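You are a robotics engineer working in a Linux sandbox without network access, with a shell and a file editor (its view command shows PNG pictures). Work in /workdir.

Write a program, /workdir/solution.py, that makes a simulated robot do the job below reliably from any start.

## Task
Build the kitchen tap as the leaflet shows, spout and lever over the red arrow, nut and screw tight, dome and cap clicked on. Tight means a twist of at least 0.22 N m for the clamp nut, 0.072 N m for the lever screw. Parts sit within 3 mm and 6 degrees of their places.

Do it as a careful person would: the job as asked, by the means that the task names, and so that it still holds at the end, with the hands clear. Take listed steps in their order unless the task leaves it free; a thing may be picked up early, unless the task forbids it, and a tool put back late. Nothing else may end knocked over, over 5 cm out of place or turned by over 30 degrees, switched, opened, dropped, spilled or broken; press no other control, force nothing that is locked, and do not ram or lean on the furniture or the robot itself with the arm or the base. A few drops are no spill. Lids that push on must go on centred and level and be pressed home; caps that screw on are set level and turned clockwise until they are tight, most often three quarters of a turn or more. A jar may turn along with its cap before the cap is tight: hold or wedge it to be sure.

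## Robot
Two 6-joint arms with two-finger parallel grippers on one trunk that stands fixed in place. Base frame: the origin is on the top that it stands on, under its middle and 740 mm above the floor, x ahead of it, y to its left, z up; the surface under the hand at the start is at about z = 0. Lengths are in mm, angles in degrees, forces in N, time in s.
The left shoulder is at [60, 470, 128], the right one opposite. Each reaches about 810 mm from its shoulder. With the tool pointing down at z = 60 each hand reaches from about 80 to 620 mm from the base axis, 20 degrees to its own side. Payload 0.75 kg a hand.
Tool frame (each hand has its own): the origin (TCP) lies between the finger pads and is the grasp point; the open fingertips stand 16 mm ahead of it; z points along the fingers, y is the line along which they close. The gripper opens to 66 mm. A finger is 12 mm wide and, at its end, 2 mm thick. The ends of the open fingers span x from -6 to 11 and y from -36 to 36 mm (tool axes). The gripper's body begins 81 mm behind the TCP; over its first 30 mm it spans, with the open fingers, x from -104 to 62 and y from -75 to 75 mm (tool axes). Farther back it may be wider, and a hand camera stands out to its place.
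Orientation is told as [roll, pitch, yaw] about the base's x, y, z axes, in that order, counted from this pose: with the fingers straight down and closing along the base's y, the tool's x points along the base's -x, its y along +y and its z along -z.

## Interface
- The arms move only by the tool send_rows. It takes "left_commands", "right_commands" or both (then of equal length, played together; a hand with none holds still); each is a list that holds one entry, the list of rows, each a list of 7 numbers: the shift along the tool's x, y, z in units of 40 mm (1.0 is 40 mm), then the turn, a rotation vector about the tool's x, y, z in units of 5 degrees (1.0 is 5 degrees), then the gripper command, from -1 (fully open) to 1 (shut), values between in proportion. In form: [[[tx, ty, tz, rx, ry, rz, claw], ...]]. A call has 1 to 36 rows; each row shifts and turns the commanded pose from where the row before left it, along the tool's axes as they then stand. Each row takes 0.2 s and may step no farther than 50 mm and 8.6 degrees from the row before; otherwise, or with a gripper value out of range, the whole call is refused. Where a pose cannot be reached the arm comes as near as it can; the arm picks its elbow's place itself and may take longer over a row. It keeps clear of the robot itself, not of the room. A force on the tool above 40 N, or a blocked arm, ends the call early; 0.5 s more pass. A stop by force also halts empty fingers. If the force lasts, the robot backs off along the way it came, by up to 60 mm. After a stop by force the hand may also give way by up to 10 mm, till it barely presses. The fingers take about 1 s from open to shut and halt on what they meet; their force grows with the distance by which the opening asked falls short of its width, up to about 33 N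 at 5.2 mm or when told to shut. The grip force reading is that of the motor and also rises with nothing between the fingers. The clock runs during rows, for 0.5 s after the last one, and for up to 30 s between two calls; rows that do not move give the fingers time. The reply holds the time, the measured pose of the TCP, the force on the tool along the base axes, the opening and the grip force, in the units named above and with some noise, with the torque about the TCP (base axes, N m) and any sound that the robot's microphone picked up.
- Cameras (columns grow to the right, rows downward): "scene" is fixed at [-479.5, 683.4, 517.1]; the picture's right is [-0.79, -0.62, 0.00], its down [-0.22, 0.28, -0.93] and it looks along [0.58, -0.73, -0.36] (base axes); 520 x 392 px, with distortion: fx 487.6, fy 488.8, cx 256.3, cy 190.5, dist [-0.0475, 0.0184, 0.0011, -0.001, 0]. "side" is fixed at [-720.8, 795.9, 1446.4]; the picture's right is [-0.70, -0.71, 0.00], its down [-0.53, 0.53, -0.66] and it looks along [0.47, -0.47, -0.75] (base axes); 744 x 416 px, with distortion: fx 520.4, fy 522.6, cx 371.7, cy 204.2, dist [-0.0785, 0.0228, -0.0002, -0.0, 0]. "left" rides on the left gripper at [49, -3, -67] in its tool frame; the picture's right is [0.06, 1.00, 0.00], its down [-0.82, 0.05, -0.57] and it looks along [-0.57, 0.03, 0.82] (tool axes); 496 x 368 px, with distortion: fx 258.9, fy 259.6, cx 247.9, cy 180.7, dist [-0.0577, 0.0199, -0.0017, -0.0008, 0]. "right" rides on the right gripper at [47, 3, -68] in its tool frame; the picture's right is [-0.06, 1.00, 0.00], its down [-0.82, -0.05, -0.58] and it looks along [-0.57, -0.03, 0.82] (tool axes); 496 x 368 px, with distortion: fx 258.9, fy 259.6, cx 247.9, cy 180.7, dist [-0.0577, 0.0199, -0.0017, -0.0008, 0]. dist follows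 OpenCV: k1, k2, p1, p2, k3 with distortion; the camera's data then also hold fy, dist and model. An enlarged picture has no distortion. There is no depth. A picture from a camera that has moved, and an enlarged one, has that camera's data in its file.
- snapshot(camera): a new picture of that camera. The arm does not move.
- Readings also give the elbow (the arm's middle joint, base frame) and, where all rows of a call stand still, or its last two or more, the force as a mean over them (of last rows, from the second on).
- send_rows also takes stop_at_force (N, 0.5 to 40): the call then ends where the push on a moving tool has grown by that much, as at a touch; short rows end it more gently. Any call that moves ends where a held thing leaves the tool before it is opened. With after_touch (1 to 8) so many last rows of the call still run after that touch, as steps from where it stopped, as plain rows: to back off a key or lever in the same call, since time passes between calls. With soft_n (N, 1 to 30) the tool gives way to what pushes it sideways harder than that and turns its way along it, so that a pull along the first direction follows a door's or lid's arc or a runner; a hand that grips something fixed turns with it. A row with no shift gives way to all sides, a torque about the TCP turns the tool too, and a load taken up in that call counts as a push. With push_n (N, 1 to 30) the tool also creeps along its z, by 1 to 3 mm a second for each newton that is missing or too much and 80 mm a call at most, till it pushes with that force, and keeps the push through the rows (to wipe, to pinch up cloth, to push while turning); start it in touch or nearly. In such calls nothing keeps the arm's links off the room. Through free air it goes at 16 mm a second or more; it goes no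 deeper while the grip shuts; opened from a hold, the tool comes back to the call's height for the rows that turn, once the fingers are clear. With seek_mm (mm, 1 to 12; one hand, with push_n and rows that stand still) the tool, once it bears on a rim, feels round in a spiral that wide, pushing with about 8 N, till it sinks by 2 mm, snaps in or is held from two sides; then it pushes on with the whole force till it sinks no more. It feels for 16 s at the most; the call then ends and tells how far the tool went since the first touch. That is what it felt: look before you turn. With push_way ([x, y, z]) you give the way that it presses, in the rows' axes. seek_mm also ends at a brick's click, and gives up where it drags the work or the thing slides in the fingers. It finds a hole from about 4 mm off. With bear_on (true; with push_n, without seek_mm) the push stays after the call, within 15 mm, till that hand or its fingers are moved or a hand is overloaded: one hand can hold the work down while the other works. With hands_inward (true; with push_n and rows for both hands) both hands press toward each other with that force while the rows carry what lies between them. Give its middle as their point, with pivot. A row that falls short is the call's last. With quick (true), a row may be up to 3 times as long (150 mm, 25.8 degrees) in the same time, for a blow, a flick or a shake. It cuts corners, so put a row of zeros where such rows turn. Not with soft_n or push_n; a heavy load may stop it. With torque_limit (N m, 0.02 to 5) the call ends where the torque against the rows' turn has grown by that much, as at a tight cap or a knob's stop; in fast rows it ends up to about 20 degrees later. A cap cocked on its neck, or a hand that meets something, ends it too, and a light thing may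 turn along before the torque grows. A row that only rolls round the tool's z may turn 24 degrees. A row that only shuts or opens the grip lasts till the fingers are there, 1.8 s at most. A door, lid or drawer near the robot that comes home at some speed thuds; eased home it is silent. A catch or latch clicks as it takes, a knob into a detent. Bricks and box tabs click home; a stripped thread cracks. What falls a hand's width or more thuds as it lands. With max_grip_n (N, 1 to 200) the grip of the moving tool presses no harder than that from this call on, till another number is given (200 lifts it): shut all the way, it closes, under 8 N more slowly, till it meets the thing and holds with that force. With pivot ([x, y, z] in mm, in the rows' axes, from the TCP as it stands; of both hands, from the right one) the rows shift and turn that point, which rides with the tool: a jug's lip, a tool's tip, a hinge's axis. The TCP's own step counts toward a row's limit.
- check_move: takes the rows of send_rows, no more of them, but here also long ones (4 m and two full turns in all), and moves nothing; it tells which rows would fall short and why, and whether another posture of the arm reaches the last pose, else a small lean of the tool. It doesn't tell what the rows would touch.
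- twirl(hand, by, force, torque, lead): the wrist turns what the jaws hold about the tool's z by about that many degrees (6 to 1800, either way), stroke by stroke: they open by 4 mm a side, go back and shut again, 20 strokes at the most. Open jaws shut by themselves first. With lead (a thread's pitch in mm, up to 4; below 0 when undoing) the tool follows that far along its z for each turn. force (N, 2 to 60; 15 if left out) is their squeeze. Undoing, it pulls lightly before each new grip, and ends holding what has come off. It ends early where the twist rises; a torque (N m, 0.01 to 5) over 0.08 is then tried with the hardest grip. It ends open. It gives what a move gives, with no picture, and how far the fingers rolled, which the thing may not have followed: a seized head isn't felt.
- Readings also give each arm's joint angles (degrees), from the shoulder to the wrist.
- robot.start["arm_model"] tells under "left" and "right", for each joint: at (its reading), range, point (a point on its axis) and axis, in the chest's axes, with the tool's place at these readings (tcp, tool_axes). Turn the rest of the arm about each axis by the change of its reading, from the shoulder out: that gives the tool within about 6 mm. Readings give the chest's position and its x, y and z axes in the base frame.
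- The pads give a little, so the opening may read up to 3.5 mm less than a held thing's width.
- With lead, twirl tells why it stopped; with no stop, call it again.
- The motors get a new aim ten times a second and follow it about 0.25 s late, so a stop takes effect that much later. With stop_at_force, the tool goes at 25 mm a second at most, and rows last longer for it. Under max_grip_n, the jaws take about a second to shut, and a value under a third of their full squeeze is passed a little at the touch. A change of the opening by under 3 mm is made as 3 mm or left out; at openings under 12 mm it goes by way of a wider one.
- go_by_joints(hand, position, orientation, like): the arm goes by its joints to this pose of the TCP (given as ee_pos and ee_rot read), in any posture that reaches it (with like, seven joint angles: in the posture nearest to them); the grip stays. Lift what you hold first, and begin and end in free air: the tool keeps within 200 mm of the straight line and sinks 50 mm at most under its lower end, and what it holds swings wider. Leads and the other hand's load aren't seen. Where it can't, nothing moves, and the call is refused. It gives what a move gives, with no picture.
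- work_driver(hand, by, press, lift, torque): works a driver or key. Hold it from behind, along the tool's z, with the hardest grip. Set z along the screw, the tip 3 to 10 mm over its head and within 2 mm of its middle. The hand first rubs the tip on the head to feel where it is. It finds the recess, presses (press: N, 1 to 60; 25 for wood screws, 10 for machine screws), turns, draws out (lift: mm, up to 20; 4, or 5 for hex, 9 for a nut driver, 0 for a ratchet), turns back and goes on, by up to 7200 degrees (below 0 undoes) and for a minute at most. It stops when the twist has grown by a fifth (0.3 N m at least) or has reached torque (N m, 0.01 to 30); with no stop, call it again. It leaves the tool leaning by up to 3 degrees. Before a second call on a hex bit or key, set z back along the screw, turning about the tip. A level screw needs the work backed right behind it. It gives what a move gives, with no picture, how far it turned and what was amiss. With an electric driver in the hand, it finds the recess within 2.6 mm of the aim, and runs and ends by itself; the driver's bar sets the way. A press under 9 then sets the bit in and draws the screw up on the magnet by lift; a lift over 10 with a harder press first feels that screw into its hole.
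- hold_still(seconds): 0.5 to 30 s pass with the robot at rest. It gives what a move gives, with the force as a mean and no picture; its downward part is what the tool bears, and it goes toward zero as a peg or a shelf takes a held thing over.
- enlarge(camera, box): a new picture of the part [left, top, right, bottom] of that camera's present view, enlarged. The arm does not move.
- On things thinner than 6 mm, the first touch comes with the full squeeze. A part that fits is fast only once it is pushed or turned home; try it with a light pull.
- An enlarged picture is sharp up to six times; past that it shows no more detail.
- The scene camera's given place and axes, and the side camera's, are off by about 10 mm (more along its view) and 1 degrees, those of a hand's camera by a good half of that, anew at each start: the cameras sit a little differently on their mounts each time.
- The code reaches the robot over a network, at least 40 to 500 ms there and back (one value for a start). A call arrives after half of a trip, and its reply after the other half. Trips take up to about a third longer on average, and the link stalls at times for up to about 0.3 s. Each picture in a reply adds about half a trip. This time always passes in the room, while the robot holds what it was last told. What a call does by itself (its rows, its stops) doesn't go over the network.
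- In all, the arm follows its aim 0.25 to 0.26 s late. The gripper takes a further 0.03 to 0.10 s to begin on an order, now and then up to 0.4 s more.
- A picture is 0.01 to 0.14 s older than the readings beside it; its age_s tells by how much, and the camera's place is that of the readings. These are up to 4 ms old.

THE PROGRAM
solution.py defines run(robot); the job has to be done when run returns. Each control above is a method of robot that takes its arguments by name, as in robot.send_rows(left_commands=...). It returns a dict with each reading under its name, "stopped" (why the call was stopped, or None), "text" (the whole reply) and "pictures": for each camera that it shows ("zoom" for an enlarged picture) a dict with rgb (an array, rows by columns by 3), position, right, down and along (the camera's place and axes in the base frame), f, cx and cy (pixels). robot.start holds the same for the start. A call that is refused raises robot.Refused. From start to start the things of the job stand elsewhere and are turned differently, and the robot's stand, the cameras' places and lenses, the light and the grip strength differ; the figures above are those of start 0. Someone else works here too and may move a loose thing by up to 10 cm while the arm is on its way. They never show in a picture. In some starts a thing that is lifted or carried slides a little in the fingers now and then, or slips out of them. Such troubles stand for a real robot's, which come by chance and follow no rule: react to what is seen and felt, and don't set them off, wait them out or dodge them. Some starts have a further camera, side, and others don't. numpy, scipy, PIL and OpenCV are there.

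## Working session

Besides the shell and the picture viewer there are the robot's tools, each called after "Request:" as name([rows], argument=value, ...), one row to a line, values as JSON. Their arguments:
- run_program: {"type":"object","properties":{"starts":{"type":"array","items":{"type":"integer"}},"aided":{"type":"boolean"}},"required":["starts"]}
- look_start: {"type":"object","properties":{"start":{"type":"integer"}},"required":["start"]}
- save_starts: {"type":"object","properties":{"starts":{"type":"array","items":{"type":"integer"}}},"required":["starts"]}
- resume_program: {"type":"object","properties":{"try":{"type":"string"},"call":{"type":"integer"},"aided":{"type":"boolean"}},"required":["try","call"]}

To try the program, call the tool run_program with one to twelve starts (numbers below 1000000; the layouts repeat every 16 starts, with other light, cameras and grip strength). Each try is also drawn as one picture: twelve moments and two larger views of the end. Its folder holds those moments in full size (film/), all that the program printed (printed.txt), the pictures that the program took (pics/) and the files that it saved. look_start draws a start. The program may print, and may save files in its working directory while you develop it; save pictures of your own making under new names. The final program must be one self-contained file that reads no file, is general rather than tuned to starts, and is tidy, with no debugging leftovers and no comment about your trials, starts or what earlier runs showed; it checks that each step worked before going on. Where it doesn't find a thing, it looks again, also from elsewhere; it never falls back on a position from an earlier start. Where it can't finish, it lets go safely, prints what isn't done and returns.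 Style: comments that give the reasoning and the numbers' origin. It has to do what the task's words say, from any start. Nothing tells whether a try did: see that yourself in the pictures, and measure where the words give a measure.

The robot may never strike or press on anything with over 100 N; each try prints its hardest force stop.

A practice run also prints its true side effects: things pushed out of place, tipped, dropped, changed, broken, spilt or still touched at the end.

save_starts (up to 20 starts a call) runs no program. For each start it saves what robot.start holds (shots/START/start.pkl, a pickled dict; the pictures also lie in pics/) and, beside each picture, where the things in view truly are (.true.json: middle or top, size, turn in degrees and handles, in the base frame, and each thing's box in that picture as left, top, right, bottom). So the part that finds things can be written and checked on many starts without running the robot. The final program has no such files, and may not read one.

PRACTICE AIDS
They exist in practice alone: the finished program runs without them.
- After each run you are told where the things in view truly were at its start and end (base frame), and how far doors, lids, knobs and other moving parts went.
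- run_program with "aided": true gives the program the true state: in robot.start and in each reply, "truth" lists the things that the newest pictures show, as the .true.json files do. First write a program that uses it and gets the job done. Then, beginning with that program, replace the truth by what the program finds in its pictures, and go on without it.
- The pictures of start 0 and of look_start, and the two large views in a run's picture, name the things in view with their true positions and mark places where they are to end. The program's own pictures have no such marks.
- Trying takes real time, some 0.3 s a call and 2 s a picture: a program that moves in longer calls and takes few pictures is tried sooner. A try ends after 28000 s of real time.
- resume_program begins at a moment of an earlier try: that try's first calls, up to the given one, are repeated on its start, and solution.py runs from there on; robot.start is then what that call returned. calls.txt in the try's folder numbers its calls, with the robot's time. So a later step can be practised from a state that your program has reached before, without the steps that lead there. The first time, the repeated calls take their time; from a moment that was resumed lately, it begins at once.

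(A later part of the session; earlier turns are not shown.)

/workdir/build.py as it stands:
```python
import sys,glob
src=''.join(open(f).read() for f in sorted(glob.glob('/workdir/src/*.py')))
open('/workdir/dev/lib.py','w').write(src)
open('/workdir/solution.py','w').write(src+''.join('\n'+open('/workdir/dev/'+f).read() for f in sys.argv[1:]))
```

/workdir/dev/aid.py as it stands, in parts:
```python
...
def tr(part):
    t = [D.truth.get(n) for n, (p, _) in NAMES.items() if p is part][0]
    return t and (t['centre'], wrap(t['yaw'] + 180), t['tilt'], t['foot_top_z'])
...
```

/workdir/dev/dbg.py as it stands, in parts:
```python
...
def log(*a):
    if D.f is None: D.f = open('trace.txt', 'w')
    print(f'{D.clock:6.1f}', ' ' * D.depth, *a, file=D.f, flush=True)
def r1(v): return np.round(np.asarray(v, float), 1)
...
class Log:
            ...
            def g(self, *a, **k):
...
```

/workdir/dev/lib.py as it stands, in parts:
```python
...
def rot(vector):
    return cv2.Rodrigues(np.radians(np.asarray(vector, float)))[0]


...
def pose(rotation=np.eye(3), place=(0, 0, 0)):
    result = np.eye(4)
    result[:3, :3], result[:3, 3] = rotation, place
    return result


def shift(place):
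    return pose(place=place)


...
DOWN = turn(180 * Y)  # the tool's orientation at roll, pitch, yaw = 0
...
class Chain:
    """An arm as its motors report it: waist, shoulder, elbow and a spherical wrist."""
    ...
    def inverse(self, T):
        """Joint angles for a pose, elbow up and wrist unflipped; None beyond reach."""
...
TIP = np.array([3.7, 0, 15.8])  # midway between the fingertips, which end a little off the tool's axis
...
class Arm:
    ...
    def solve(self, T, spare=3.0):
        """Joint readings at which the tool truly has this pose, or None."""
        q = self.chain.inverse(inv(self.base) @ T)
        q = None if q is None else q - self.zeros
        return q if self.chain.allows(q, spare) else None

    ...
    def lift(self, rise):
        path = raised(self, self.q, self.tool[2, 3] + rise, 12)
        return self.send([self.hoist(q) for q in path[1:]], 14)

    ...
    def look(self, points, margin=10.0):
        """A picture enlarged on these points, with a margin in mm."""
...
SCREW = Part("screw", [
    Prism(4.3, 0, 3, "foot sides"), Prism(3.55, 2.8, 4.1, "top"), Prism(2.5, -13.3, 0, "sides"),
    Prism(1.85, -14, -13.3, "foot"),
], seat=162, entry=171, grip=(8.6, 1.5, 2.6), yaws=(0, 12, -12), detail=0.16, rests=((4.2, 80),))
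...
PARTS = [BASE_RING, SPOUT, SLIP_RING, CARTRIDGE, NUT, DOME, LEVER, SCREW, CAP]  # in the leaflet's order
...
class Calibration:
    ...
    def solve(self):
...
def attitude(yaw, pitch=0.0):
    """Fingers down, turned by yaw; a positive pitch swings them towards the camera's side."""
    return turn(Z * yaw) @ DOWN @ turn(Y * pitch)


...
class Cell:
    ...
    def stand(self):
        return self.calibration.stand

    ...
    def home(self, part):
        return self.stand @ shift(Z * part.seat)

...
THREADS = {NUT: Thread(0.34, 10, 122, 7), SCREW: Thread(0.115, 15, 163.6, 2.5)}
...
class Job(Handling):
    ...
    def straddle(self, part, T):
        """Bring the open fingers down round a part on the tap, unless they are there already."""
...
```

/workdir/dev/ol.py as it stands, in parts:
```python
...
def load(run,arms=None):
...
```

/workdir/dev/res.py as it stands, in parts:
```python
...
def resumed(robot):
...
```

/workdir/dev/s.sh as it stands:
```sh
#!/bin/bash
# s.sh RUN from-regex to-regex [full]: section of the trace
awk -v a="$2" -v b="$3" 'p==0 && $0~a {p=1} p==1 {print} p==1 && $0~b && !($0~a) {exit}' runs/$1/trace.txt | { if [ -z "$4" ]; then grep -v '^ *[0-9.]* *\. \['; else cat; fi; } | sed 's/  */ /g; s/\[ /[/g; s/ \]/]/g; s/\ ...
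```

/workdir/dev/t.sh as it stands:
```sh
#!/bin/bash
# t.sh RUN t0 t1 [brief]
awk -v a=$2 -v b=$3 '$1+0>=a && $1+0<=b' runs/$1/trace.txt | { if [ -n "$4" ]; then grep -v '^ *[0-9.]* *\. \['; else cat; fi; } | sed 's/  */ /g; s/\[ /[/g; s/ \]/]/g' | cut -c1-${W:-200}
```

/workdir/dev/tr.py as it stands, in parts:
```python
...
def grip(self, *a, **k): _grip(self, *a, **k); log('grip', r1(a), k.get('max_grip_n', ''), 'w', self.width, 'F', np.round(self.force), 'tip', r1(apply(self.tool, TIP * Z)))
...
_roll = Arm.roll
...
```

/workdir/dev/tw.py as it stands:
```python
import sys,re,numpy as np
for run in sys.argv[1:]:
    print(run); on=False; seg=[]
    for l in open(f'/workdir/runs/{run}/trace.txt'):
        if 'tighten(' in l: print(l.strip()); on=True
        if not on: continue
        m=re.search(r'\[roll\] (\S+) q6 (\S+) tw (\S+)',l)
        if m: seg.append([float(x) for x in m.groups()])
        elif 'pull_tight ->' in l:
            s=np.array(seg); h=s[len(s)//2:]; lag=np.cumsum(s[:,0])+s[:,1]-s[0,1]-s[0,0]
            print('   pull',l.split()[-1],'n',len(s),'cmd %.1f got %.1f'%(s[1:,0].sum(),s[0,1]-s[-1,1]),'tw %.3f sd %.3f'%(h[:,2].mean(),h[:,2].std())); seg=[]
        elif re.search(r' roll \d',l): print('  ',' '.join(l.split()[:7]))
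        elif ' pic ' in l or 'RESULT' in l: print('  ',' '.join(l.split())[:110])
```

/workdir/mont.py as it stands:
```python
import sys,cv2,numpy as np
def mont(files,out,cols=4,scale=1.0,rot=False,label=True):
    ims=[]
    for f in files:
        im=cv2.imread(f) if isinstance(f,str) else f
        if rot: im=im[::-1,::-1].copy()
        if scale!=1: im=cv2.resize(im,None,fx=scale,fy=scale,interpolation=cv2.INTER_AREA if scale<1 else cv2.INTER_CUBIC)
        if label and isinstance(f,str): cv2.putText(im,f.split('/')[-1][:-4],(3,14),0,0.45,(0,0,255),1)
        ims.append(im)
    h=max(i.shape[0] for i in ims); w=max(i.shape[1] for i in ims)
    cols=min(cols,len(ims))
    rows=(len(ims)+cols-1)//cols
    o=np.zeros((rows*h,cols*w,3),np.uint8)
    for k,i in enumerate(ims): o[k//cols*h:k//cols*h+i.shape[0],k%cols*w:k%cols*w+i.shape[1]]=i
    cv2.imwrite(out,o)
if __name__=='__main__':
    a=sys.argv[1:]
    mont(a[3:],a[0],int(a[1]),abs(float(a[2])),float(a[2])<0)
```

```bash
cd /workdir && grep -E 'roll|pic|limit|>>|gf|grip' runs/020_start28/trace.txt | sed 's/  */ /g; s/\[ /[/g; s/\.0\([],)]\)/\1/g; s/ F \[.*\] w/ w/' | cut -c1-330; cat runs/020_start28/printed.txt
```

```text
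1253.5 pic 0 ([280, 10, 157], 81, 0, [148, 166]) ([278, 43, 153], 94, 0, [144, 162])
1255.5 grip [0.] 200 w 7.7 F [-3. 6. 0.] tip [279.4 8. 161.6]
1255.5 pic 1 ([280, 10, 157], 81, 0, [148, 166]) ([278, 43, 153], 94, 0, [144, 162])
1255.5 gf 32.6
1257.0 . [roll] 0.0 q6 164.0 tw 0.021 tip [0.2 -0.1 161.6] w 7.7
1258.0 . [roll] 0.0 q6 164.0 tw 0.021 tip [0.2 -0.1 161.6] w 7.7
1259.0 . [roll] 0.0 q6 164.0 tw 0.001 tip [0.2 -0.1 161.6] w 7.7
1260.0 . [roll] 0.0 q6 164.0 tw 0.001 tip [0.2 -0.1 161.6] w 7.7
1260.0 pic 2 ([280, 10, 157], 81, 0, [148, 166]) ([278, 43, 153], 94, 0, [144, 162])
1261.4 . [roll] 0.3 q6 164.0 tw 0.021 tip [0.2 -0.1 161.6] w 7.7
1262.4 . [roll] 0.3 q6 164.0 tw 0.091 tip [0.2 -0.1 161.6] w 7.7
1263.5 . [roll] 0.3 q6 163.9 tw 0.101 tip [0.2 -0.1 161.6] w 7.7
1264.5 . [roll] 0.3 q6 163.2 tw 0.1 tip [0.2 -0.1 161.5] w 7.7
1265.5 . [roll] 0.3 q6 163.1 tw 0.061 tip [0.2 -0.1 161.5] w 7.7
1266.5 . [roll] 0.3 q6 162.9 tw 0.1 tip [0.3 -0.1 161.5] w 7.7
1266.5 pic 3 ([280, 10, 157], 81, 0, [148, 166]) ([278, 43, 153], 94, 0, [144, 162])
1268.0 . [roll] 1.0 q6 161.8 tw 0.101 tip [0.2 -0.1 161.5] w 7.7
1269.0 . [roll] 1.0 q6 160.9 tw 0.13 tip [0.2 -0.1 161.5] w 7.7
1270.0 . [roll] 1.0 q6 160.0 tw 0.12 tip [0.2 -0.1 161.5] w 7.7
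1271.1 . [roll] 1.0 q6 158.7 tw 0.1 tip [0.2 -0.1 161.5] w 7.7
1272.2 . [roll] 1.0 q6 158.1 tw 0.11 tip [0.2 -0.2 161.5] w 7.7
1273.2 . [roll] 1.0 q6 156.8 tw 0.131 tip [0.2 -0.2 161.5] w 7.7
1273.2 pic 4 ([280, 10, 157], 79, 0, [148, 166]) ([278, 43, 153], 94, 0, [144, 162])
1274.7 . [roll] 3.0 q6 154.1 tw 0.11 tip [0.2 -0.3 161.5] w 7.7
1275.7 . [roll] 3.0 q6 151.0 tw 0.11 tip [0.1 -0.5 161.5] w 7.7
1276.8 . [roll] 3.0 q6 148.2 tw 0.12 tip [0.1 -0.4 161.5] w 7.7
1277.8 . [roll] 3.0 q6 144.8 tw 0.12 tip [0.1 -0.4 161.5] w 7.9
1278.8 . [roll] 3.0 q6 141.9 tw 0.081 tip [0.2 -0.4 161.5] w 7.9
1278.8 pic 5 ([280, 10, 157], 77, 0, [148, 166]) ([278, 43, 153], 94, 0, [144, 162])
1280.3 roll 8.0 q6 134.1 tw 0.07 tip [0. -0.5 161.5] w 7.7
1281.3 roll 8.0 q6 125.8 tw 0.091 tip [0. -0.5 161.5] w 7.9
1282.3 roll 8.0 q6 118.0 tw 0.131 tip [-0.2 -0.7 161.5] w 7.7
1283.3 roll 8.0 q6 110.0 tw 0.12 tip [-0.3 -0.7 161.4] w 7.7
1283.3 pic 6 ([280, 10, 157], 76, 0, [148, 166]) ([278, 43, 153], 94, 0, [144, 162])
1284.8 . [roll] 0.0 q6 109.8 tw 0.061 tip [-0.3 -0.7 161.4] w 7.7
1285.8 . [roll] 0.0 q6 109.7 tw 0.1 tip [-0.3 -0.7 161.4] w 7.7
1286.8 . [roll] 0.0 q6 109.7 tw 0.04 tip [-0.3 -0.7 161.4] w 7.7
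1287.9 . [roll] 0.0 q6 109.7 tw 0.041 tip [-0.3 -0.7 161.4] w 7.7
1287.9 pic 7 ([280, 10, 157], 76, 0, [148, 166]) ([278, 43, 153], 94, 0, [144, 162])
1290.8 grip [18.] w 17.6 F [1. -4. 4.] tip [278.9 7.6 161.5]
1292.4 roll -50.7 q6 159.6 tw -0.041 tip [-2.9 -2.6 161.7] w 17.6
1304.3 grip [0.] 200 w 7.7 F [-4. 8. -0.] tip [279.1 8.2 161.6]
1304.3 limit 0.08 tw 0.0020985676244946916
1307.0 >> send_rows stopped in row 5 (left hand): the torque grew by the amount asked; the commanded pose is now the measured one
1307.0 roll 40.0 q6 152.9 tw -0.082 tip [0. 0.2 161.5] w 7.7
1307.0 pic 8 ([280, 10, 157], 76, 0, [148, 166]) ([278, 43, 153], 94, 0, [144, 162])
1309.5 grip [18.] w 17.8 F [1. -3. 3.] tip [278.6 8.2 161.6]
1310.5 roll -7.1 q6 160.1 tw -0.061 tip [-1.2 -0.2 161.7] w 17.6
1326.4 grip [0.] 200 w 7.7 F [-2. 6. 0.] tip [278.8 8.6 161.6]
1326.4 limit 0.11 tw -0.02908189579604322
1332.7 roll 40.0 q6 124.7 tw 0.068 tip [0.1 -0. 161.6] w 7.7
1332.7 pic 9 ([280, 10, 157], 75, 0, [148, 166]) ([278, 43, 153], 94, 0, [144, 162])
1334.8 grip [18.] w 17.8 F [1. -1. 2.] tip [279.3 7.9 161.5]
1336.0 roll -36.3 q6 159.6 tw -0.06 tip [-3.9 -3.2 161.6] w 17.6
1355.0 grip [0.] 200 w 7.7 F [2. -5. 10.] tip [279. 7.6 161.4]
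1355.0 limit 0.14 tw -0.011231821448940214
1360.6 roll 40.0 q6 124.8 tw 0.132 tip [-0.4 -0.8 161.4] w 7.7
1360.6 pic 10 ([280, 10, 157], 49, 0, [148, 166]) ([278, 43, 153], 93, 0, [144, 162])
1363.2 grip [18.] w 17.8 F [1. -3. 3.] tip [278.7 7.4 161.5]
1364.4 roll -36.0 q6 159.8 tw -0.02 tip [-1.9 -2.1 161.4] w 17.8
1383.1 grip [0.] 200 w 7.3 F [-3. 6. 0.] tip [279.1 7.7 162.5]
1383.1 limit 0.18 tw -0.029321658850398925
1388.4 roll 40.0 q6 125.0 tw 0.111 tip [-0.5 -1. 162.3] w 7.5
1388.4 pic 11 ([280, 10, 157], 48, 0, [148, 166]) ([278, 43, 153], 93, 0, [144, 162])
1390.5 grip [18.] w 17.8 F [1. -4. 9.] tip [278. 7.1 161.5]
1391.7 roll -36.1 q6 159.5 tw -0.05 tip [-2.1 -2. 161.4] w 18.3
1409.3 grip [0.] 200 w 7.3 F [-0. 2. 6.] tip [279.1 8.3 162. ]
1409.3 limit 0.24 tw 0.010120533401742291
1414.2 roll 40.0 q6 125.1 tw 0.14 tip [0. -0.2 162.1] w 7.5
1414.2 pic 12 ([280, 10, 157], 46, 0, [148, 166]) ([278, 43, 153], 93, 0, [144, 162])
1416.6 grip [18.] w 18.5 F [2. -4. 3.] tip [279.7 8.3 162.3]
1417.8 roll -35.9 q6 159.6 tw -0.001 tip [-0.5 0.3 162.5] w 18.5
1444.4 >> twirl fingers rolled: 90.0 | strokes: 2
1444.4 pic 13 ([280, 10, 157], 46, 0, [148, 166]) ([278, 43, 153], 93, 0, [144, 162])
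1447.4 grip [18.] w 17.8 F [-0. 1. 1.] tip [281.3 8.4 161.4]
1449.2 roll -85.4 q6 159.3 tw -0.01 tip [-4. -2.6 161.3] w 17.6
1474.0 >> twirl fingers rolled: 90.0 | strokes: 2
1474.0 pic 14 ([280, 10, 157], 45, 0, [148, 166]) ([278, 43, 153], 93, 0, [144, 162])
```

```bash
cd /workdir && cat > dev/x4.py <<'E'
def main(robot):
    c = resumed(robot); arm = c.fitter; part = SCREW; thread = THREADS[part]
    for p in PARTS[:8]: c.places[p] = c.home(p)
    starts = [shift(c.stand[:3, 3] + Z * (163.2 + TIP[2])) @ attitude(yaw) for yaw in range(0, 360, 5)]
    start = min((T for T in starts if arm.solve(T, 6) is not None), key=lambda T: abs(arm.solve(T)[5] - 60))
    def pic(): arm.look([c.home(part)[:3, 3] + Z * 3], 14); return tr(part)[1]
    arm.lift(25); c.straddle(part, start); pic()
    arm.grip(0, max_grip_n=200)
    for step, n in ((-1, 6), (-3, 3), (3, 2), (1, 14), (-1, 8), (1, 14)):
        for _ in range(n):
            tw = []
            for _ in range(5): _roll(arm, step); tw.append(arm.twist)
            log('TW', step, 'q6', r1(arm.q[5]), 'yaw', pic(), 'tw %.3f' % np.mean(tw), arm.width)
    arm.grip(18); arm.lift(30)
E
python3 build.py dbg.py aid.py tr.py res.py x4.py; python3 - <<'E'
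import pickle,glob
for f in sorted(glob.glob('/workdir/runs/01[1-9]*/log.pkl')):
    L=pickle.load(open(f,'rb')); g=sorted(r.get('left_grasp_force',0) for _,_,r in L); print(f.split('/')[3],g[-10],end='; ')
E
```

```text
011_start16 33.2; 011_start28 33.3; 012_start28 0.2; 013_start16 0.2; 013_start28 0.2; 014_start16 33.5; 014_start19 25.1; 014_start28 0.1; 015_start16 33.5; 015_start19 25.5; 015_start28 33.4; 016_start16 0.1; 016_start19 0.1; 016_start22 0.1; 016_start28 0.1; 017_start16 33.3; 017_start19 25.2; 017_start22 33.2; 017_start28 33.3; 018_start16 33.4; 018_start19 25.4; 018_start22 33.3; 018_start28 33.5; 019_start16 33.5; 019_start19 25.6; 019_start22 33.5; 019_start28 33.5; 
```

Request:
resume_program(try="019_start28", call=790, aided=true)

```text
start 28: the program ran to its end; ended at 1527 s after 299 calls; force stops 0; side effects: none; picture: runs/021_start28/film.png
truly, at the start (base frame, mm): base ring middle [155.0, 192.0, 5.0], turned 0.0 degrees; tap spout middle [340.0, 263.0, 43.0], turned -90.0 degrees; slip ring middle [215.0, 270.0, 15.0], turned -90.0 degrees; tap cartridge middle [426.0, 117.0, 33.0], turned 22.0 degrees; tap lever middle [397.0, -16.0, 7.0], turned 29.0 degrees; clamp nut middle [366.0, -356.0, 7.0], turned -152.0 degrees; dome cover middle [217.0, -118.0, 12.0], turned 3.0 degrees; lever screw middle [195.0, -7.0, 3.0], turned 70.0 degrees; lever cap middle [345.0, -255.0, 5.0], turned -147.0 degrees; cross screwdriver middle [409.0, -235.0, 106.0], turned 92.0 degrees; leaflet middle [597.0, 130.0, 133.0], turned -83.0 degrees
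truly, at the end (base frame, mm): base ring middle [280.0, 10.0, 55.0], turned 0.0 degrees; tap spout middle [278.0, 94.0, 101.0], turned -89.0 degrees; slip ring middle [280.0, 11.0, 109.0], turned 119.0 degrees; tap cartridge middle [280.0, 8.0, 124.0], turned -90.0 degrees; tap lever middle [278.0, 43.0, 153.0], turned -87.0 degrees; dome cover middle [280.0, 10.0, 124.0], turned 119.0 degrees; lever screw middle [280.0, 10.0, 157.0], turned -107.0 degrees; lever cap middle [345.0, -255.0, 5.0], turned -147.0 degrees; cross screwdriver middle [409.0, -235.0, 106.0], turned 92.0 degrees; leaflet middle [597.0, 130.0, 133.0], turned -83.0 degrees
```

```bash
cd /workdir && grep -E 'TW|>>|grip' runs/021_start28/trace.txt | sed 's/  */ /g; s/\[ /[/g; s/\.0\([],)]\)/\1/g; s/ F \[.*\] w/ w/' | cut -c1-200; cat runs/021_start28/printed.txt
```

```text
1260.3 grip [0.] 200 w 7.7 F [1. -2. 6.] tip [279.1 7.8 162.2]
1265.4 TW -1 q6 63.7 yaw 86.0 tw -0.104 7.7
1271.0 TW -1 q6 68.7 yaw 91.0 tw -0.088 7.7
1276.5 TW -1 q6 73.5 yaw 95.0 tw -0.074 7.7
1282.2 TW -1 q6 78.6 yaw 100.0 tw -0.057 7.7
1287.6 TW -1 q6 83.8 yaw 105.0 tw -0.047 7.7
1293.4 TW -1 q6 89.0 yaw 111.0 tw -0.043 7.7
1299.0 TW -3 q6 103.9 yaw 126.0 tw -0.036 7.7
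1304.7 TW -3 q6 118.9 yaw 141.0 tw -0.047 7.7
1310.4 TW -3 q6 133.9 yaw 155.0 tw -0.027 7.7
1316.0 TW 3 q6 119.6 yaw 141.0 tw 0.010 7.7
1321.6 TW 3 q6 104.7 yaw 126.0 tw 0.020 7.7
1327.4 TW 1 q6 99.6 yaw 121.0 tw 0.025 7.7
1332.9 TW 1 q6 94.6 yaw 117.0 tw 0.027 7.7
1338.5 TW 1 q6 89.6 yaw 112.0 tw 0.019 7.7
1343.9 TW 1 q6 84.6 yaw 107.0 tw 0.038 7.7
1349.7 TW 1 q6 79.8 yaw 102.0 tw 0.048 7.7
1355.2 TW 1 q6 74.6 yaw 97.0 tw 0.075 7.7
1360.8 TW 1 q6 69.8 yaw 93.0 tw 0.061 7.7
1366.3 TW 1 q6 64.9 yaw 90.0 tw 0.090 7.7
1371.8 TW 1 q6 59.8 yaw 87.0 tw 0.105 7.7
1377.3 TW 1 q6 54.8 yaw 85.0 tw 0.120 7.7
1383.0 TW 1 q6 49.8 yaw 83.0 tw 0.113 7.5
1388.5 TW 1 q6 44.9 yaw 82.0 tw 0.076 7.5
1394.2 TW 1 q6 39.7 yaw 81.0 tw 0.071 7.5
1399.9 TW 1 q6 34.7 yaw 81.0 tw 0.073 7.3
1405.4 TW -1 q6 38.5 yaw 85.0 tw -0.097 7.3
1410.9 TW -1 q6 43.7 yaw 90.0 tw -0.089 7.3
1416.6 TW -1 q6 48.5 yaw 94.0 tw -0.078 7.3
1422.2 TW -1 q6 53.8 yaw 100.0 tw -0.054 7.3
1428.2 TW -1 q6 58.8 yaw 105.0 tw -0.040 7.3
1433.7 TW -1 q6 63.7 yaw 110.0 tw -0.048 7.3
1439.3 TW -1 q6 68.7 yaw 115.0 tw -0.035 7.3
1444.8 TW -1 q6 73.6 yaw 120.0 tw -0.035 7.3
1450.6 TW 1 q6 69.6 yaw 116.0 tw 0.029 7.3
1456.1 TW 1 q6 64.7 yaw 111.0 tw 0.027 7.3
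1461.6 TW 1 q6 59.6 yaw 106.0 tw 0.058 7.3
1467.1 TW 1 q6 54.4 yaw 102.0 tw 0.054 7.3
1472.8 TW 1 q6 49.7 yaw 98.0 tw 0.063 7.3
1478.4 TW 1 q6 44.9 yaw 94.0 tw 0.081 7.3
1483.8 TW 1 q6 40.0 yaw 91.0 tw 0.089 7.3
1489.3 TW 1 q6 34.9 yaw 87.0 tw 0.089 7.3
1494.8 TW 1 q6 29.8 yaw 84.0 tw 0.116 7.5
1500.4 TW 1 q6 25.2 yaw 82.0 tw 0.097 7.5
1505.8 TW 1 q6 20.0 yaw 79.0 tw 0.143 7.5
1511.3 TW 1 q6 14.8 yaw 77.0 tw 0.157 7.3
1516.7 TW 1 q6 10.1 yaw 75.0 tw 0.129 7.5
1522.3 TW 1 q6 5.0 yaw 73.0 tw 0.149 7.5
1525.2 grip [18.] w 18.5 F [2. -3. 3.] tip [279.8 7.7 162.3]
```

```bash
cd /workdir
W=150 dev/s.sh 019_start16 '===== cap' 'recover ->' full | head -40; W=150 dev/s.sh 019_start22 '===== screw' 'xxx' | head -30
```

```text
2320.1 ===== cap ([241, -255, 5], -35, 0, [0, 11]) #1990
2320.1 bring(cap) #1991
2320.1 take(right,cap,[-1 3.6 18.3] h-75.0 l180) #1991
2329.4 fit v140 cap Fit([243 -254.5 -0.9] h-36.3 l0.2 s0.95 n52)
2331.8  [-0 0.6 -29.3] [-0.7 -0.3 -0.2] got [-1.1 0.4 -32.7] at [241.9 -254.9 16.8] F [0 0 3] M [-0.07 0.1 0.01] w 36.0
2332.7  [0.6 0.2 -2.2] [-0 -0.3 -0.2] got [-0.8 -0.7 -5.9] at [241 -255.6 10.9] F [-0 -1 2] M [-0.11 0.12 -0.02] w 36.0
2333.7  [1.1 0.6 0] [0.4 -0.4 -0.1] got [0.4 -0.4 -3.9] at [241.4 -256 7] F [1 1 2] M [-0.15 0.16 0.01] w 36.0
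2334.7  [0.8 0.8 0] [0.7 -0.4 0.1] got [-0.7 0.2 -4.1] at [240.8 -255.9 2.9] F [1 -0 4] M [-0.12 0.1 0.03] w 36.0
2335.7  [1.2 0.7 0] [0.8 -0.5 -0] got [-0.7 0.1 -4.1] at [240.1 -255.8 -1.2] F [-1 1 2] M [-0.09 0.11 -0.02] w 36.0
2336.6  [1.6 0.7 0] [0.9 -0.7 -0.1] got [0.3 0 -0.4] at [240.4 -255.8 -1.6] F [-6 -3 17] M [-0.3 -0.09 -0.07] w 35.4
2336.6 !! take the right hand met something on its way down
2336.6 !! bring the right hand met something on its way down
2336.6 recover() #2000
2340.1 grip [45.7] w 44.7 F [-5 2 7] tip [238.6 -250.8 -1.3]
2341.8 ===== cap ([241, -255, 5], -35, 0, [0, 11]) #2003
2341.8 bring(cap) #2004
2341.8 take(right,cap,[-1 3.6 18.3] h-75.0 l180) #2004
2345.4 fit v142 cap Fit([242.3 -255.4 2.7] h-32.6 l0.2 s0.95 n52)
2347.7  [-0.5 -1.5 -26.6] [-0.6 -0.6 -0.5] got [-2.1 -3 -32.1] at [240.8 -256.6 17.5] F [1 0 2] M [-0.11 0.15 -0.03] w 35.7
2348.7  [0.8 0.6 -0.6] [0.4 -0.3 -0] got [-0 -0.1 -5.1] at [240.8 -256.7 12.4] F [1 0 2] M [-0.1 0.11 -0.02] w 35.7
2349.6  [0.9 0.7 0] [0.5 -0.4 -0] got [-0.9 -1.4 -4.9] at [239.9 -258.1 7.5] F [-0 0 2] M [-0.13 0.12 -0.01] w 35.7
2350.6  [1.4 1.5 0] [0.8 -0.7 -0] got [0.4 0.8 -5.4] at [240.3 -257.3 2.1] F [-0 0 3] M [-0.14 0.15 0.01] w 35.7
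2351.5  [1.1 1 0] [0.9 -0.8 -0] got [-0.8 -1 -3.6] at [239.5 -258.3 -1.5] F [-1 -2 9] M [-0.1 -0.02 -0.07] w 35.7
2352.5  [1.6 1.6 0] [1.1 -1 -0] got [0.2 0 -0.1] at [239.7 -258.3 -1.6] F [-6 -7 25] M [-0.39 -0.2 -0.19] w 35.1
2352.5 !! take the right hand met something on its way down
2352.5 !! bring the right hand met something on its way down
2352.5 recover() #2012
2356.0 grip [45.4] w 44.4 F [-5 2 7] tip [237.7 -253.3 -1.2]
2358.0 ===== cap ([241, -255, 5], -35, 0, [0, 11]) #2015
2358.0 bring(cap) #2016
2358.0 take(right,cap,[-1 3.6 18.3] h-75.0 l180) #2016
2362.4 fit v144 cap Fit([242.7 -254.4 -0.9] h-36.9 l0.1 s0.93 n51)
2364.8  [-0.6 0.4 -29.2] [-0.6 -0.3 -0.4] got [-2.5 0.2 -33.8] at [241 -254.7 15.6] F [1 -0 3] M [-0.12 0.14 0.03] w 36.2
2365.8  [1 0.2 -1.5] [0.1 -0.3 -0.1] got [-0.4 -1.5 -5.5] at [240.6 -256.3 10.1] F [0 -1 2] M [-0.06 0.11 -0.03] w 36.2
2366.7  [1.2 1 0] [0.6 -0.5 -0] got [0 0.4 -4.3] at [240.6 -255.9 5.8] F [-1 1 3] M [-0.13 0.11 0] w 36.2
2367.6  [1.1 0.8 0] [0.7 -0.6 -0] got [0.2 -0.2 -5.3] at [240.8 -256 0.5] F [-0 -0 3] M [-0.09 0.12 -0.01] w 36.2
2368.6  [1 0.9 0] [0.8 -0.6 -0] got [-0.8 -0.4 -2.2] at [240.1 -256.4 -1.7] F [-3 -3 11] M [-0.12 -0.1 -0.09] w 36.2
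2369.5  [1.5 1.1 0] [0.9 -0.7 -0] got [0.1 -0 0] at [240.2 -256.4 -1.7] F [-6 -7 20] M [-0.31 -0.14 -0.13] w 36.0
2369.5 !! take the right hand met something on its way down
2369.5 !! bring the right hand met something on its way down
 774.1 ===== screw ([276, 205, 3], -20, 80, [-4, 11]) #579
 779.2 fit v94 screw Fit([272.7 200 4.1] h-71.9 l80.0 s0.44 n37)
 779.2 bring(screw) #582
 779.2 take(left,screw,[-12.9 -2.7 1.7] h12.0 l88) #582
 783.8 fit v95 screw Fit([271 199.9 4] h-74.3 l79.9 s0.49 n43)
 783.8 !! take the screw is not where it was
 783.8 !! bring the screw is not where it was
 783.8 recover() #584
 786.6 grip [28.8] w 28.8 F [1 -3 -1] tip [270.8 186.6 63.9]
 788.3 ===== screw ([276, 205, 3], -20, 80, [-4, 11]) #587
 790.6 LOST screw ([276, 205, 3], -20, 80, [-4, 11]) 97
 794.0 fit v98 screw Fit([272.9 199.8 4.2] h-72.3 l79.9 s0.42 n35)
 794.0 bring(screw) #592
 794.0 take(left,screw,[-12.9 -2.7 1.8] h12.0 l88.1) #592
 799.5 fit v99 screw Fit([270.9 199.8 4.2] h-74.8 l79.8 s0.46 n40)
 799.5 !! take the screw is not where it was
 799.5 !! bring the screw is not where it was
 799.5 recover() #594
 802.4 grip [29] w 29.1 F [2 -3 -1] tip [271.4 188.3 62.6]
 804.0 ===== screw ([276, 205, 3], -20, 80, [-4, 11]) #597
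 806.3 LOST screw ([276, 205, 3], -20, 80, [-4, 11]) 101
 809.5 fit v102 screw Fit([272.8 200.1 4.4] h-72.4 l79.8 s0.49 n41)
 809.5 bring(screw) #602
 809.5 take(left,screw,[-12.9 -2.7 1.8] h12.0 l88.2) #602
 815.1 fit v103 screw Fit([270.9 199.9 4.2] h-73.9 l79.8 s0.45 n39)
 815.1 !! take the screw is not where it was
 815.1 !! bring the screw is not where it was
 815.1 Traceback (most recent call last):
 File "solution.py", line 1665, in run
 try: main(Log(robot))
```

```bash
cd /workdir && python3 - <<'E'
import pickle
L=pickle.load(open('/workdir/runs/019_start16/log.pkl','rb')); last=None
for i,(n,kw,r) in enumerate(L):
    if 'right_ee_pos' in r and 640<r['clock']<2322 and (r['stopped'] or last is None) and i%3==0: last=r['right_ee_pos']; print(i,r['clock'],r['right_ee_pos'],r['right_joint angles'])
E
python3 dev/pv.py 3 1 019_start22 94 95 97r
```

```text
435 640.1 [315.6, -433.5, 313.4] [8.1, -21.1, 0.0, 95.1, 0.0, 99.6, -0.3]
741 1037.4 [315.3, -433.7, 313.3] [8.1, -21.1, 0.0, 95.2, 0.0, 99.6, -0.3]
771 1069.3 [315.3, -433.7, 313.2] [8.1, -21.1, 0.0, 95.2, 0.0, 99.6, -0.3]
1026 1336.3 [315.4, -433.6, 313.2] [8.1, -21.1, 0.0, 95.2, 0.0, 99.6, -0.3]
1056 1367.6 [315.4, -433.6, 313.2] [8.1, -21.1, 0.0, 95.2, 0.0, 99.6, -0.3]
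1086 1397.7 [315.4, -433.6, 313.2] [8.1, -21.1, 0.0, 95.2, 0.0, 99.6, -0.3]
1779 2105.5 [315.4, -433.6, 313.1] [8.1, -21.1, 0.0, 95.2, 0.0, 99.6, -0.3]
1809 2136.0 [315.4, -433.6, 313.1] [8.1, -21.1, 0.0, 95.2, 0.0, 99.6, -0.3]
```

View /workdir/v/a.png

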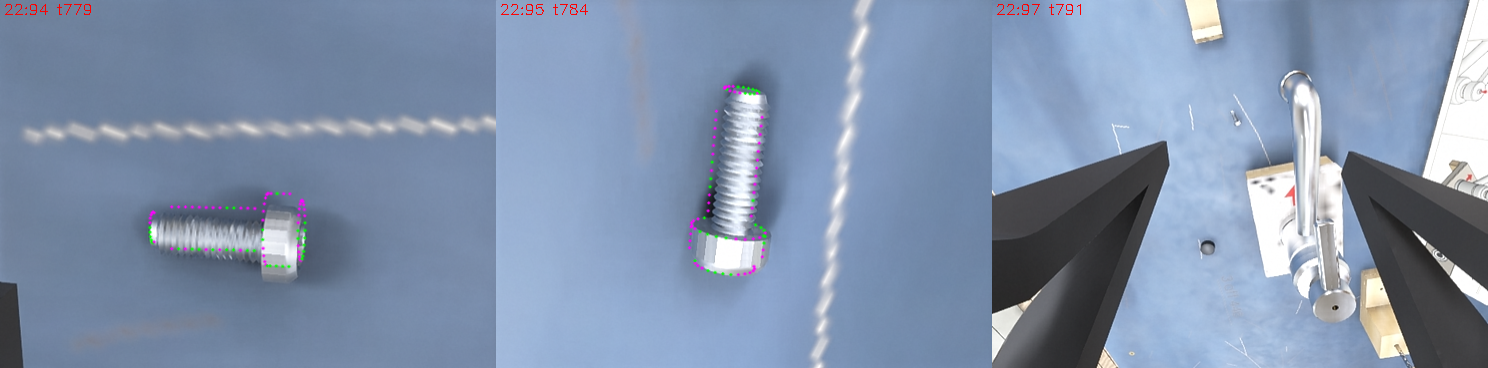

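```bash
cd /workdir && cat > dev/aims.py <<'E'
from ol import *
def aims(run,side):
    L=pickle.load(open(f'/workdir/runs/{run}/log.pkl','rb')); c=Chain(L[0][2],side); T=c.tool; out=[]
    def P(p,r): return pose(Rotation.from_euler('xyz',r,degrees=True).as_matrix(),p)@DOWN
    for i,(n,kw,r) in enumerate(L):
        if n=='go_by_joints' and kw['hand']==side: T=P(kw['position'],kw['orientation'])
        elif n=='send_rows' and side+'_commands' in kw:
            for row in kw[side+'_commands'][0]: T=T@pose(rot(np.array(row[3:6])*5),np.array(row[:3])*40)
            M=P(r[side+'_ee_pos'],r[side+'_ee_rot'])
            if r['stopped']: T=M
            out.append((i,r['clock'],c.inverse(T),c.inverse(M),r['stopped']))
    return out
if __name__=='__main__':
    for i,t,a,q,s in aims(sys.argv[1],sys.argv[2]):
        if float(sys.argv[3])<t<float(sys.argv[4]) and a is not None: print(i,t,a[:3].round(1),(q-a).round(1),bool(s) or '')
E
python3 dev/aims.py 019_start16 right 530 2345 | cut -c1-100
```

```text
357 534.0 [ 94.5 -24.1 144.5] [-1.   1.  -0.2  0.9  0.3 -1.6] 
359 536.4 [ 94.9 -20.4 147.3] [-0.6 -0.1  0.2  1.4 -0.2 -1.4] 
360 537.4 [ 94.7 -19.7 147.4] [-0.5 -0.2  0.1  1.5 -0.  -1.5] 
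361 538.3 [ 94.6 -19.3 147.5] [-0.4 -0.   0.1  1.  -0.2 -1.1] 
362 539.5 [ 94.5 -19.2 147.6] [-0.5  0.1  0.   1.2 -0.1 -1.3] 
363 540.6 [ 94.5 -18.4 148.2] [-0.5 -0.  -0.1  1.2  0.1 -1.3] 
364 541.8 [ 94.5 -17.5 148.7] [-0.2 -0.1 -0.1  1.1  0.1 -1.1] 
365 543.0 [ 94.4 -16.6 149.2] [-0.3  0.  -0.1  1.1  0.2 -1.2] 
366 544.1 [ 94.4 -15.7 149.7] [-0.2  0.1 -0.1  1.1  0.  -1.2] 
367 545.8 [ 94.4 -15.7 149.7] [-0.2  0.3 -0.2  1.1  0.  -1.2] 
368 547.8 [ 94.1 -22.4 145.9] [-0.1  1.1  0.9  0.9 -0.4 -0.7] 
370 553.1 [ 79.6  14.3 101.1] [-0.1  0.3  1.   0.9 -0.4 -0.3] 
372 555.2 [ 79.7  17.7 102.2] [-0.3  0.4  0.1  1.2 -0.  -1. ] 
373 556.4 [ 79.9  18.3 103.1] [-0.4  0.5 -0.1  1.   0.2 -1. ] 
374 557.3 [ 80.   18.5 103.4] [-0.4  0.5  0.   1.  -0.1 -1. ] 
375 558.3 [ 80.   18.8 103.5] [-0.3  0.3  0.2  0.9 -0.2 -1. ] 
376 559.2 [ 80.   19.  103.6] [-0.3  0.5  0.3  0.8 -0.1 -0.6] 
377 560.2 [ 80.   19.3 103.6] [-0.3  0.4  0.2  0.9  0.2 -0.6] 
378 561.1 [ 79.6  19.  103.9] [-0.1  0.5  0.   0.6 -0.  -0.5] 
379 563.1 [ 79.6  19.  103.9] [-0.1  0.5  0.   0.5 -0.1 -0.4] 
380 564.8 [ 79.5  13.4 100.5] [-0.2  2.4  0.8  0.9 -0.4 -0.6] 
381 569.5 [  8.  -23.1  95. ] [ 0.2  2.1  0.1  0.2 -0.4 -0.5] 
1992 2329.4 [ 49.3  -6.4 128.8] [-0.8  1.1 -0.1  0.8  0.  -1.5] 
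1994 2331.8 [ 49.9  -1.8 131. ] [-1.   1.   0.   1.2 -0.2 -2.2] 
1995 2332.7 [ 50.1  -0.9 131.2] [-0.8  1.3 -0.1  1.1  0.  -2. ] 
1996 2333.7 [ 50.   -0.  131.3] [-0.5  1.1 -0.1  0.6 -0.1 -1.2] 
1997 2334.7 [ 49.9   0.7 131.3] [-0.4  1.1  0.   0.6 -0.3 -1.2] 
1998 2335.7 [ 49.7   1.4 131.4] [-0.2  1.2 -0.   0.7 -0.2 -1.3] 
1999 2336.6 [ 49.6   2.2 131.6] [-0.1  0.5 -0.2  0.7  0.4 -1.2] 
2000 2337.7 [ 49.5   2.1 131.4] [-0.3  0.6 -0.   0.5  0.1 -0.8] 
2001 2340.1 [ 49.5   2.1 131.4] [ 0.2  0.6 -0.1  0.9  0.4 -0.4] 
2002 2341.8 [ 49.6  -5.2 127.4] [-0.3  3.   0.5  0.5 -0.4 -1.2] 
```

```bash
cd /workdir && W=130 dev/s.sh 019_start19 '===== screw' 'tighten' | grep -v -E 'settle|grip' | head -64
```

```text
 845.9 ===== screw ([459, -76, 3], 158, 80, [-4, 11]) #598
 855.8 fit v99 screw Fit([459.1 -71.4 3.2] h99.6 l79.9 s0.53 n45)
 855.8 take(left,screw,[-8.3 0 11.8] h180.0 l138) #602
 865.2 fit v100 screw Fit([457.7 -72.2 3.1] h103.5 l79.9 s0.65 n55)
 877.1 sink 3.6 n 2 miss [0.7 -1.4 1.4] [-0.6 -0.3 0.3] F [-4 4 2]
 880.6 !! take the screw is not in the fingers
 880.6 recover() #618
 885.8 ===== screw ([496, -145, 3], 38, 80, [-4, 11]) #621
 896.2 LOST screw ([496, -145, 3], 38, 80, [-4, 11]) 102
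 898.1 fit v103 screw Fit([494.5 -141.3 3.5] h119.8 l79.9 s0.52 n44)
 898.1 bring(screw) #627
 898.1 take(right,screw,[-11.7 2.5 7.1] h168.0 l112.1) #627
 900.7 fit v104 screw Fit([494 -141.7 2.9] h119.1 l79.3 s0.64 n59)
 905.6 sink 1.8 n 1 miss [1 1.2 1] [0.7 -0.8 -0.3] F [-0 2 8]
 908.7 fit v105 screw Fit([490.2 -143.9 26.6] h127.0 l79.6 s0.67 n46)
 908.7 fit v105 screw Fit([490.4 -143.4 25.3] h123.5 l42.3 s0.54 n37)
 908.7 hold change [-1.7 0.2 -0 0.1 -0.2 -0.2] w 8.0 true ([493, -148, 28], 35, 80, [21, 35])
 908.7 set_down(right,[140 40 4.2] h90.0 l80) #635
 916.5 fit v106 screw Fit([143 43.1 60.1] h89.6 l78.0 s0.73 n51)
 916.5 hold change [-1.5 0.3 -0 0.5 -0.1 0.1] w 8.0 true ([143, 37, 60], 5, 78, [52, 67])
 921.6 sink 3.2 n 2 miss [0.6 1.1 -0.4] [0.6 -0 0.1] F [0 -6 2]
 921.6 let_go(right) #641
 925.8 take(left,screw,[-9 -1.9 11] h-168.0 l133) #644
 937.0 fit v107 screw Fit([139.2 38.6 3.1] h89.9 l79.8 s0.69 n58)
 945.9 sink 3.3 n 4 miss [0.5 0.9 -1.8] [0.6 -0.1 0.4] F [-0 2 7]
 949.4 fit v108 screw Fit([139.8 37.1 39.7] h89.8 l80.0 s0.79 n54)
 949.4 hold change [-0.9 -0.3 0 -0.5 0.2 -0.5] w 8.0 true ([141, 33, 40], 1, 80, [34, 47])
 949.4 put_on(screw) #657
 959.4 fit v109 screw Fit([279.6 13.2 219.6] h1.3 l3.7 s0.54 n37)
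 959.4 fit v109 screw Fit([273 20.8 215] h-3.6 l37.8 s0.73 n32)
 959.4 hold change [0.2 -1.1 -0 0.5 0.1 -0.7] w 8.0 true ([279, 13, 216], -96, 4, [207, 225])
 963.3 fit v110 screw Fit([280.5 10.4 186.4] h-0.3 l1.2 s0.55 n36)
 963.3 fit v110 screw Fit([278.2 8.9 185.5] h-1.0 l17.2 s0.54 n28)
 963.3 hold change [0.2 -1 -0 0.4 0.4 -0.1] w 8.0 true ([279, 10, 184], -98, 1, [175, 193])
 963.3 fit v111 lever Fit([278.6 9.7 143.7] h89.0 l3.7 s0.89 n54)
 973.5 sink 152.0 n 11 miss [-3.2 0.5 -6.1] [-0.2 0.9 0.3] F [1 -7 11]
 978.2 fit v112 screw Fit([279.1 10.1 201.2] h0.9 l0.2 s0.49 n33)
 978.2 fit v112 screw Fit([281.1 10.3 204.2] h0.5 l16.9 s0.59 n37)
 978.2 hold change [0 0 0 0 0 0] w 8.0 true ([276, 10, 200], -96, 17, [190, 210])
 982.7 fit v113 screw Fit([279.5 9.6 187.1] h-0.4 l0.8 s0.49 n33)
 982.7 fit v113 screw Fit([281 10.1 186.5] h-1.0 l21.0 s0.68 n46)
 982.7 hold change [-3.3 20.7 -0.6 1.6 0.5 -0.4] w 8.0 true ([277, 10, 185], -97, 17, [175, 196])
 982.7 fit v114 lever Fit([278.7 9.3 144] h89.1 l3.9 s0.85 n52)
 994.8 sink 152.0 n 13 miss [-1.2 -0.1 -6.3] [-0.2 -16.2 0.1] F [0 -5 8]
 999.5 fit v115 screw Fit([280.8 12.6 207.6] h1.3 l1.6 s0.70 n50)
 999.5 hold change [0.8 0.1 0 1.3 0.3 -0.5] w 8.0 true ([276, 12, 205], -95, 3, [196, 214])
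1003.3 fit v116 screw Fit([280.9 9.8 186.8] h-0.3 l0.2 s0.72 n51)
1003.3 hold change [0.1 0.4 0 0.4 -0.4 0.4] w 8.0 true ([276, 9, 184], -97, 3, [175, 194])
1003.3 fit v117 lever Fit([278.7 9.3 143.4] h88.9 l4.0 s0.96 n54)
1015.8 sink 152.0 n 14 miss [-0.2 0.7 -7.5] [0.3 0.7 0.2] F [-1 1 7]
1019.8 fit v118 screw Fit([277.8 10.5 202.8] h1.1 l1.5 s0.73 n51)
1019.8 hold change [0.1 0.3 0 0 0.2 -0.2] w 8.0 true ([273, 10, 200], -95, 3, [191, 209])
1023.5 fit v119 screw Fit([279.9 10.3 186.7] h-0.0 l1.1 s0.72 n51)
1023.5 hold change [0.8 0.6 0 -0.1 0.1 0.2] w 8.0 true ([275, 10, 184], -96, 3, [175, 193])
1023.5 fit v120 lever Fit([279.3 9.6 143.4] h88.8 l4.4 s0.88 n50)
1036.0 sink 152.0 n 14 miss [0.2 0.8 -7.5] [0.3 0.5 0.2] F [-0 -4 9]
1039.9 fit v121 screw Fit([277.7 10.1 203.2] h1.0 l2.0 s0.84 n59)
1039.9 hold change [-0.4 -0.5 0 0.1 -0.2 -0] w 8.0 true ([273, 9, 201], -95, 4, [191, 210])
1044.4 fit v122 screw Fit([280.4 10.4 186.3] h-0.1 l0.5 s0.71 n50)
1044.4 hold change [0.5 0.2 0 -0.1 0.2 -0.1] w 8.0 true ([275, 10, 184], -97, 3, [174, 193])
1044.4 fit v123 lever Fit([279.1 9.4 143.6] h89.1 l4.9 s0.83 n48)
1056.0 sink 152.0 n 13 miss [-0.7 0.2 -7.2] [0.2 0.5 0.2] F [-1 7 7]
1060.0 fit v124 screw Fit([278 10 204] h1.1 l2.4 s0.79 n55)
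1060.0 hold change [-0.5 -0.4 0 -0 -0.4 0] w 8.0 true ([273, 9, 202], -95, 4, [192, 211])
```

```bash
cd /workdir && W=130 dev/t.sh 019_start19 963.4 974; python3 dev/pv.py 3 0.9 019_start19 110 111r 113 116 117r 122
```

```text
 964.8 . [-0.6 0.1 -1.5] [-0. 0.3 0.] got [-0.4 -0.1 -2.1] at [280.4 10.2 170.3] F [-1. -1. 2.] M [-0.03 -0.02 -0.03] w 8.0
 965.7 . [-0.6 0.2 -1.5] [-0.1 0.3 0.1] got [-0.9 0.5 -1.9] at [279.4 10.7 168.5] F [-0. 2. 1.] M [-0.01 -0.04 -0.01] w 8.0
 966.5 . [-0.3 0. -1.5] [-0.1 0.1 0.] got [-0. -0.2 -0.9] at [279.4 10.5 167.6] F [-1. 1. 1.] M [0.09 -0.02 0.07] w 8.0
 967.4 . [-0.3 0.1 -1.5] [-0.1 0.1 0.] got [-0. 0.6 -1.6] at [279.4 11.1 166.] F [-0. -3. 3.] M [0.14 -0.03 0.13] w 8.0
 968.2 . [-0.3 -0. -1.5] [-0.1 0.1 -0.1] got [-0. -0.3 -0.5] at [279.4 10.7 165.4] F [0. -1. 2.] M [0.13 -0.03 0.09] w 8.0
 969.1 . [-0.3 0. -1.5] [-0.1 0.1 -0.1] got [-0.7 -0.2 -1.5] at [278.7 10.5 164.] F [-1. -2. 3.] M [0.16 -0.04 0.09] w 8.0
 969.9 . [0. 0.1 -1.5] [-0. 0. -0.1] got [0.2 0.2 -1.1] at [278.9 10.7 162.9] F [1. -2. 3.] M [0.14 -0.02 0.13] w 8.0
 970.8 . [-0.1 0. -1.5] [-0. 0. -0.1] got [-0. 0.4 -1.5] at [278.9 11.1 161.4] F [1. -2. 3.] M [0.14 -0.03 0.08] w 8.0
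 971.7 . [-0.1 -0. -1.5] [-0. 0. -0.] got [-0.2 0.2 -1.6] at [278.7 11.3 159.7] F [0. -1. 3.] M [0.13 -0.06 0.12] w 8.0
 972.6 . [0. -0.1 -1.5] [-0. 0. -0.1] got [0.2 -0.4 -0.5] at [278.9 10.9 159.3] F [-1. -2. 6.] M [0.09 0.05 0.09] w 8.0
 973.5 . [-0.1 0. -1.5] [-0. 0.1 -0.] got [2.9 -0.5 -1.1] at [281.8 10.4 158.1] F [1. -7. 11.] M [0.18 -0.04 0.09] w 8.0
 973.5 sink 152.0 n 11 miss [-3.2 0.5 -6.1] [-0.2 0.9 0.3] F [1. -7. 11.]
```

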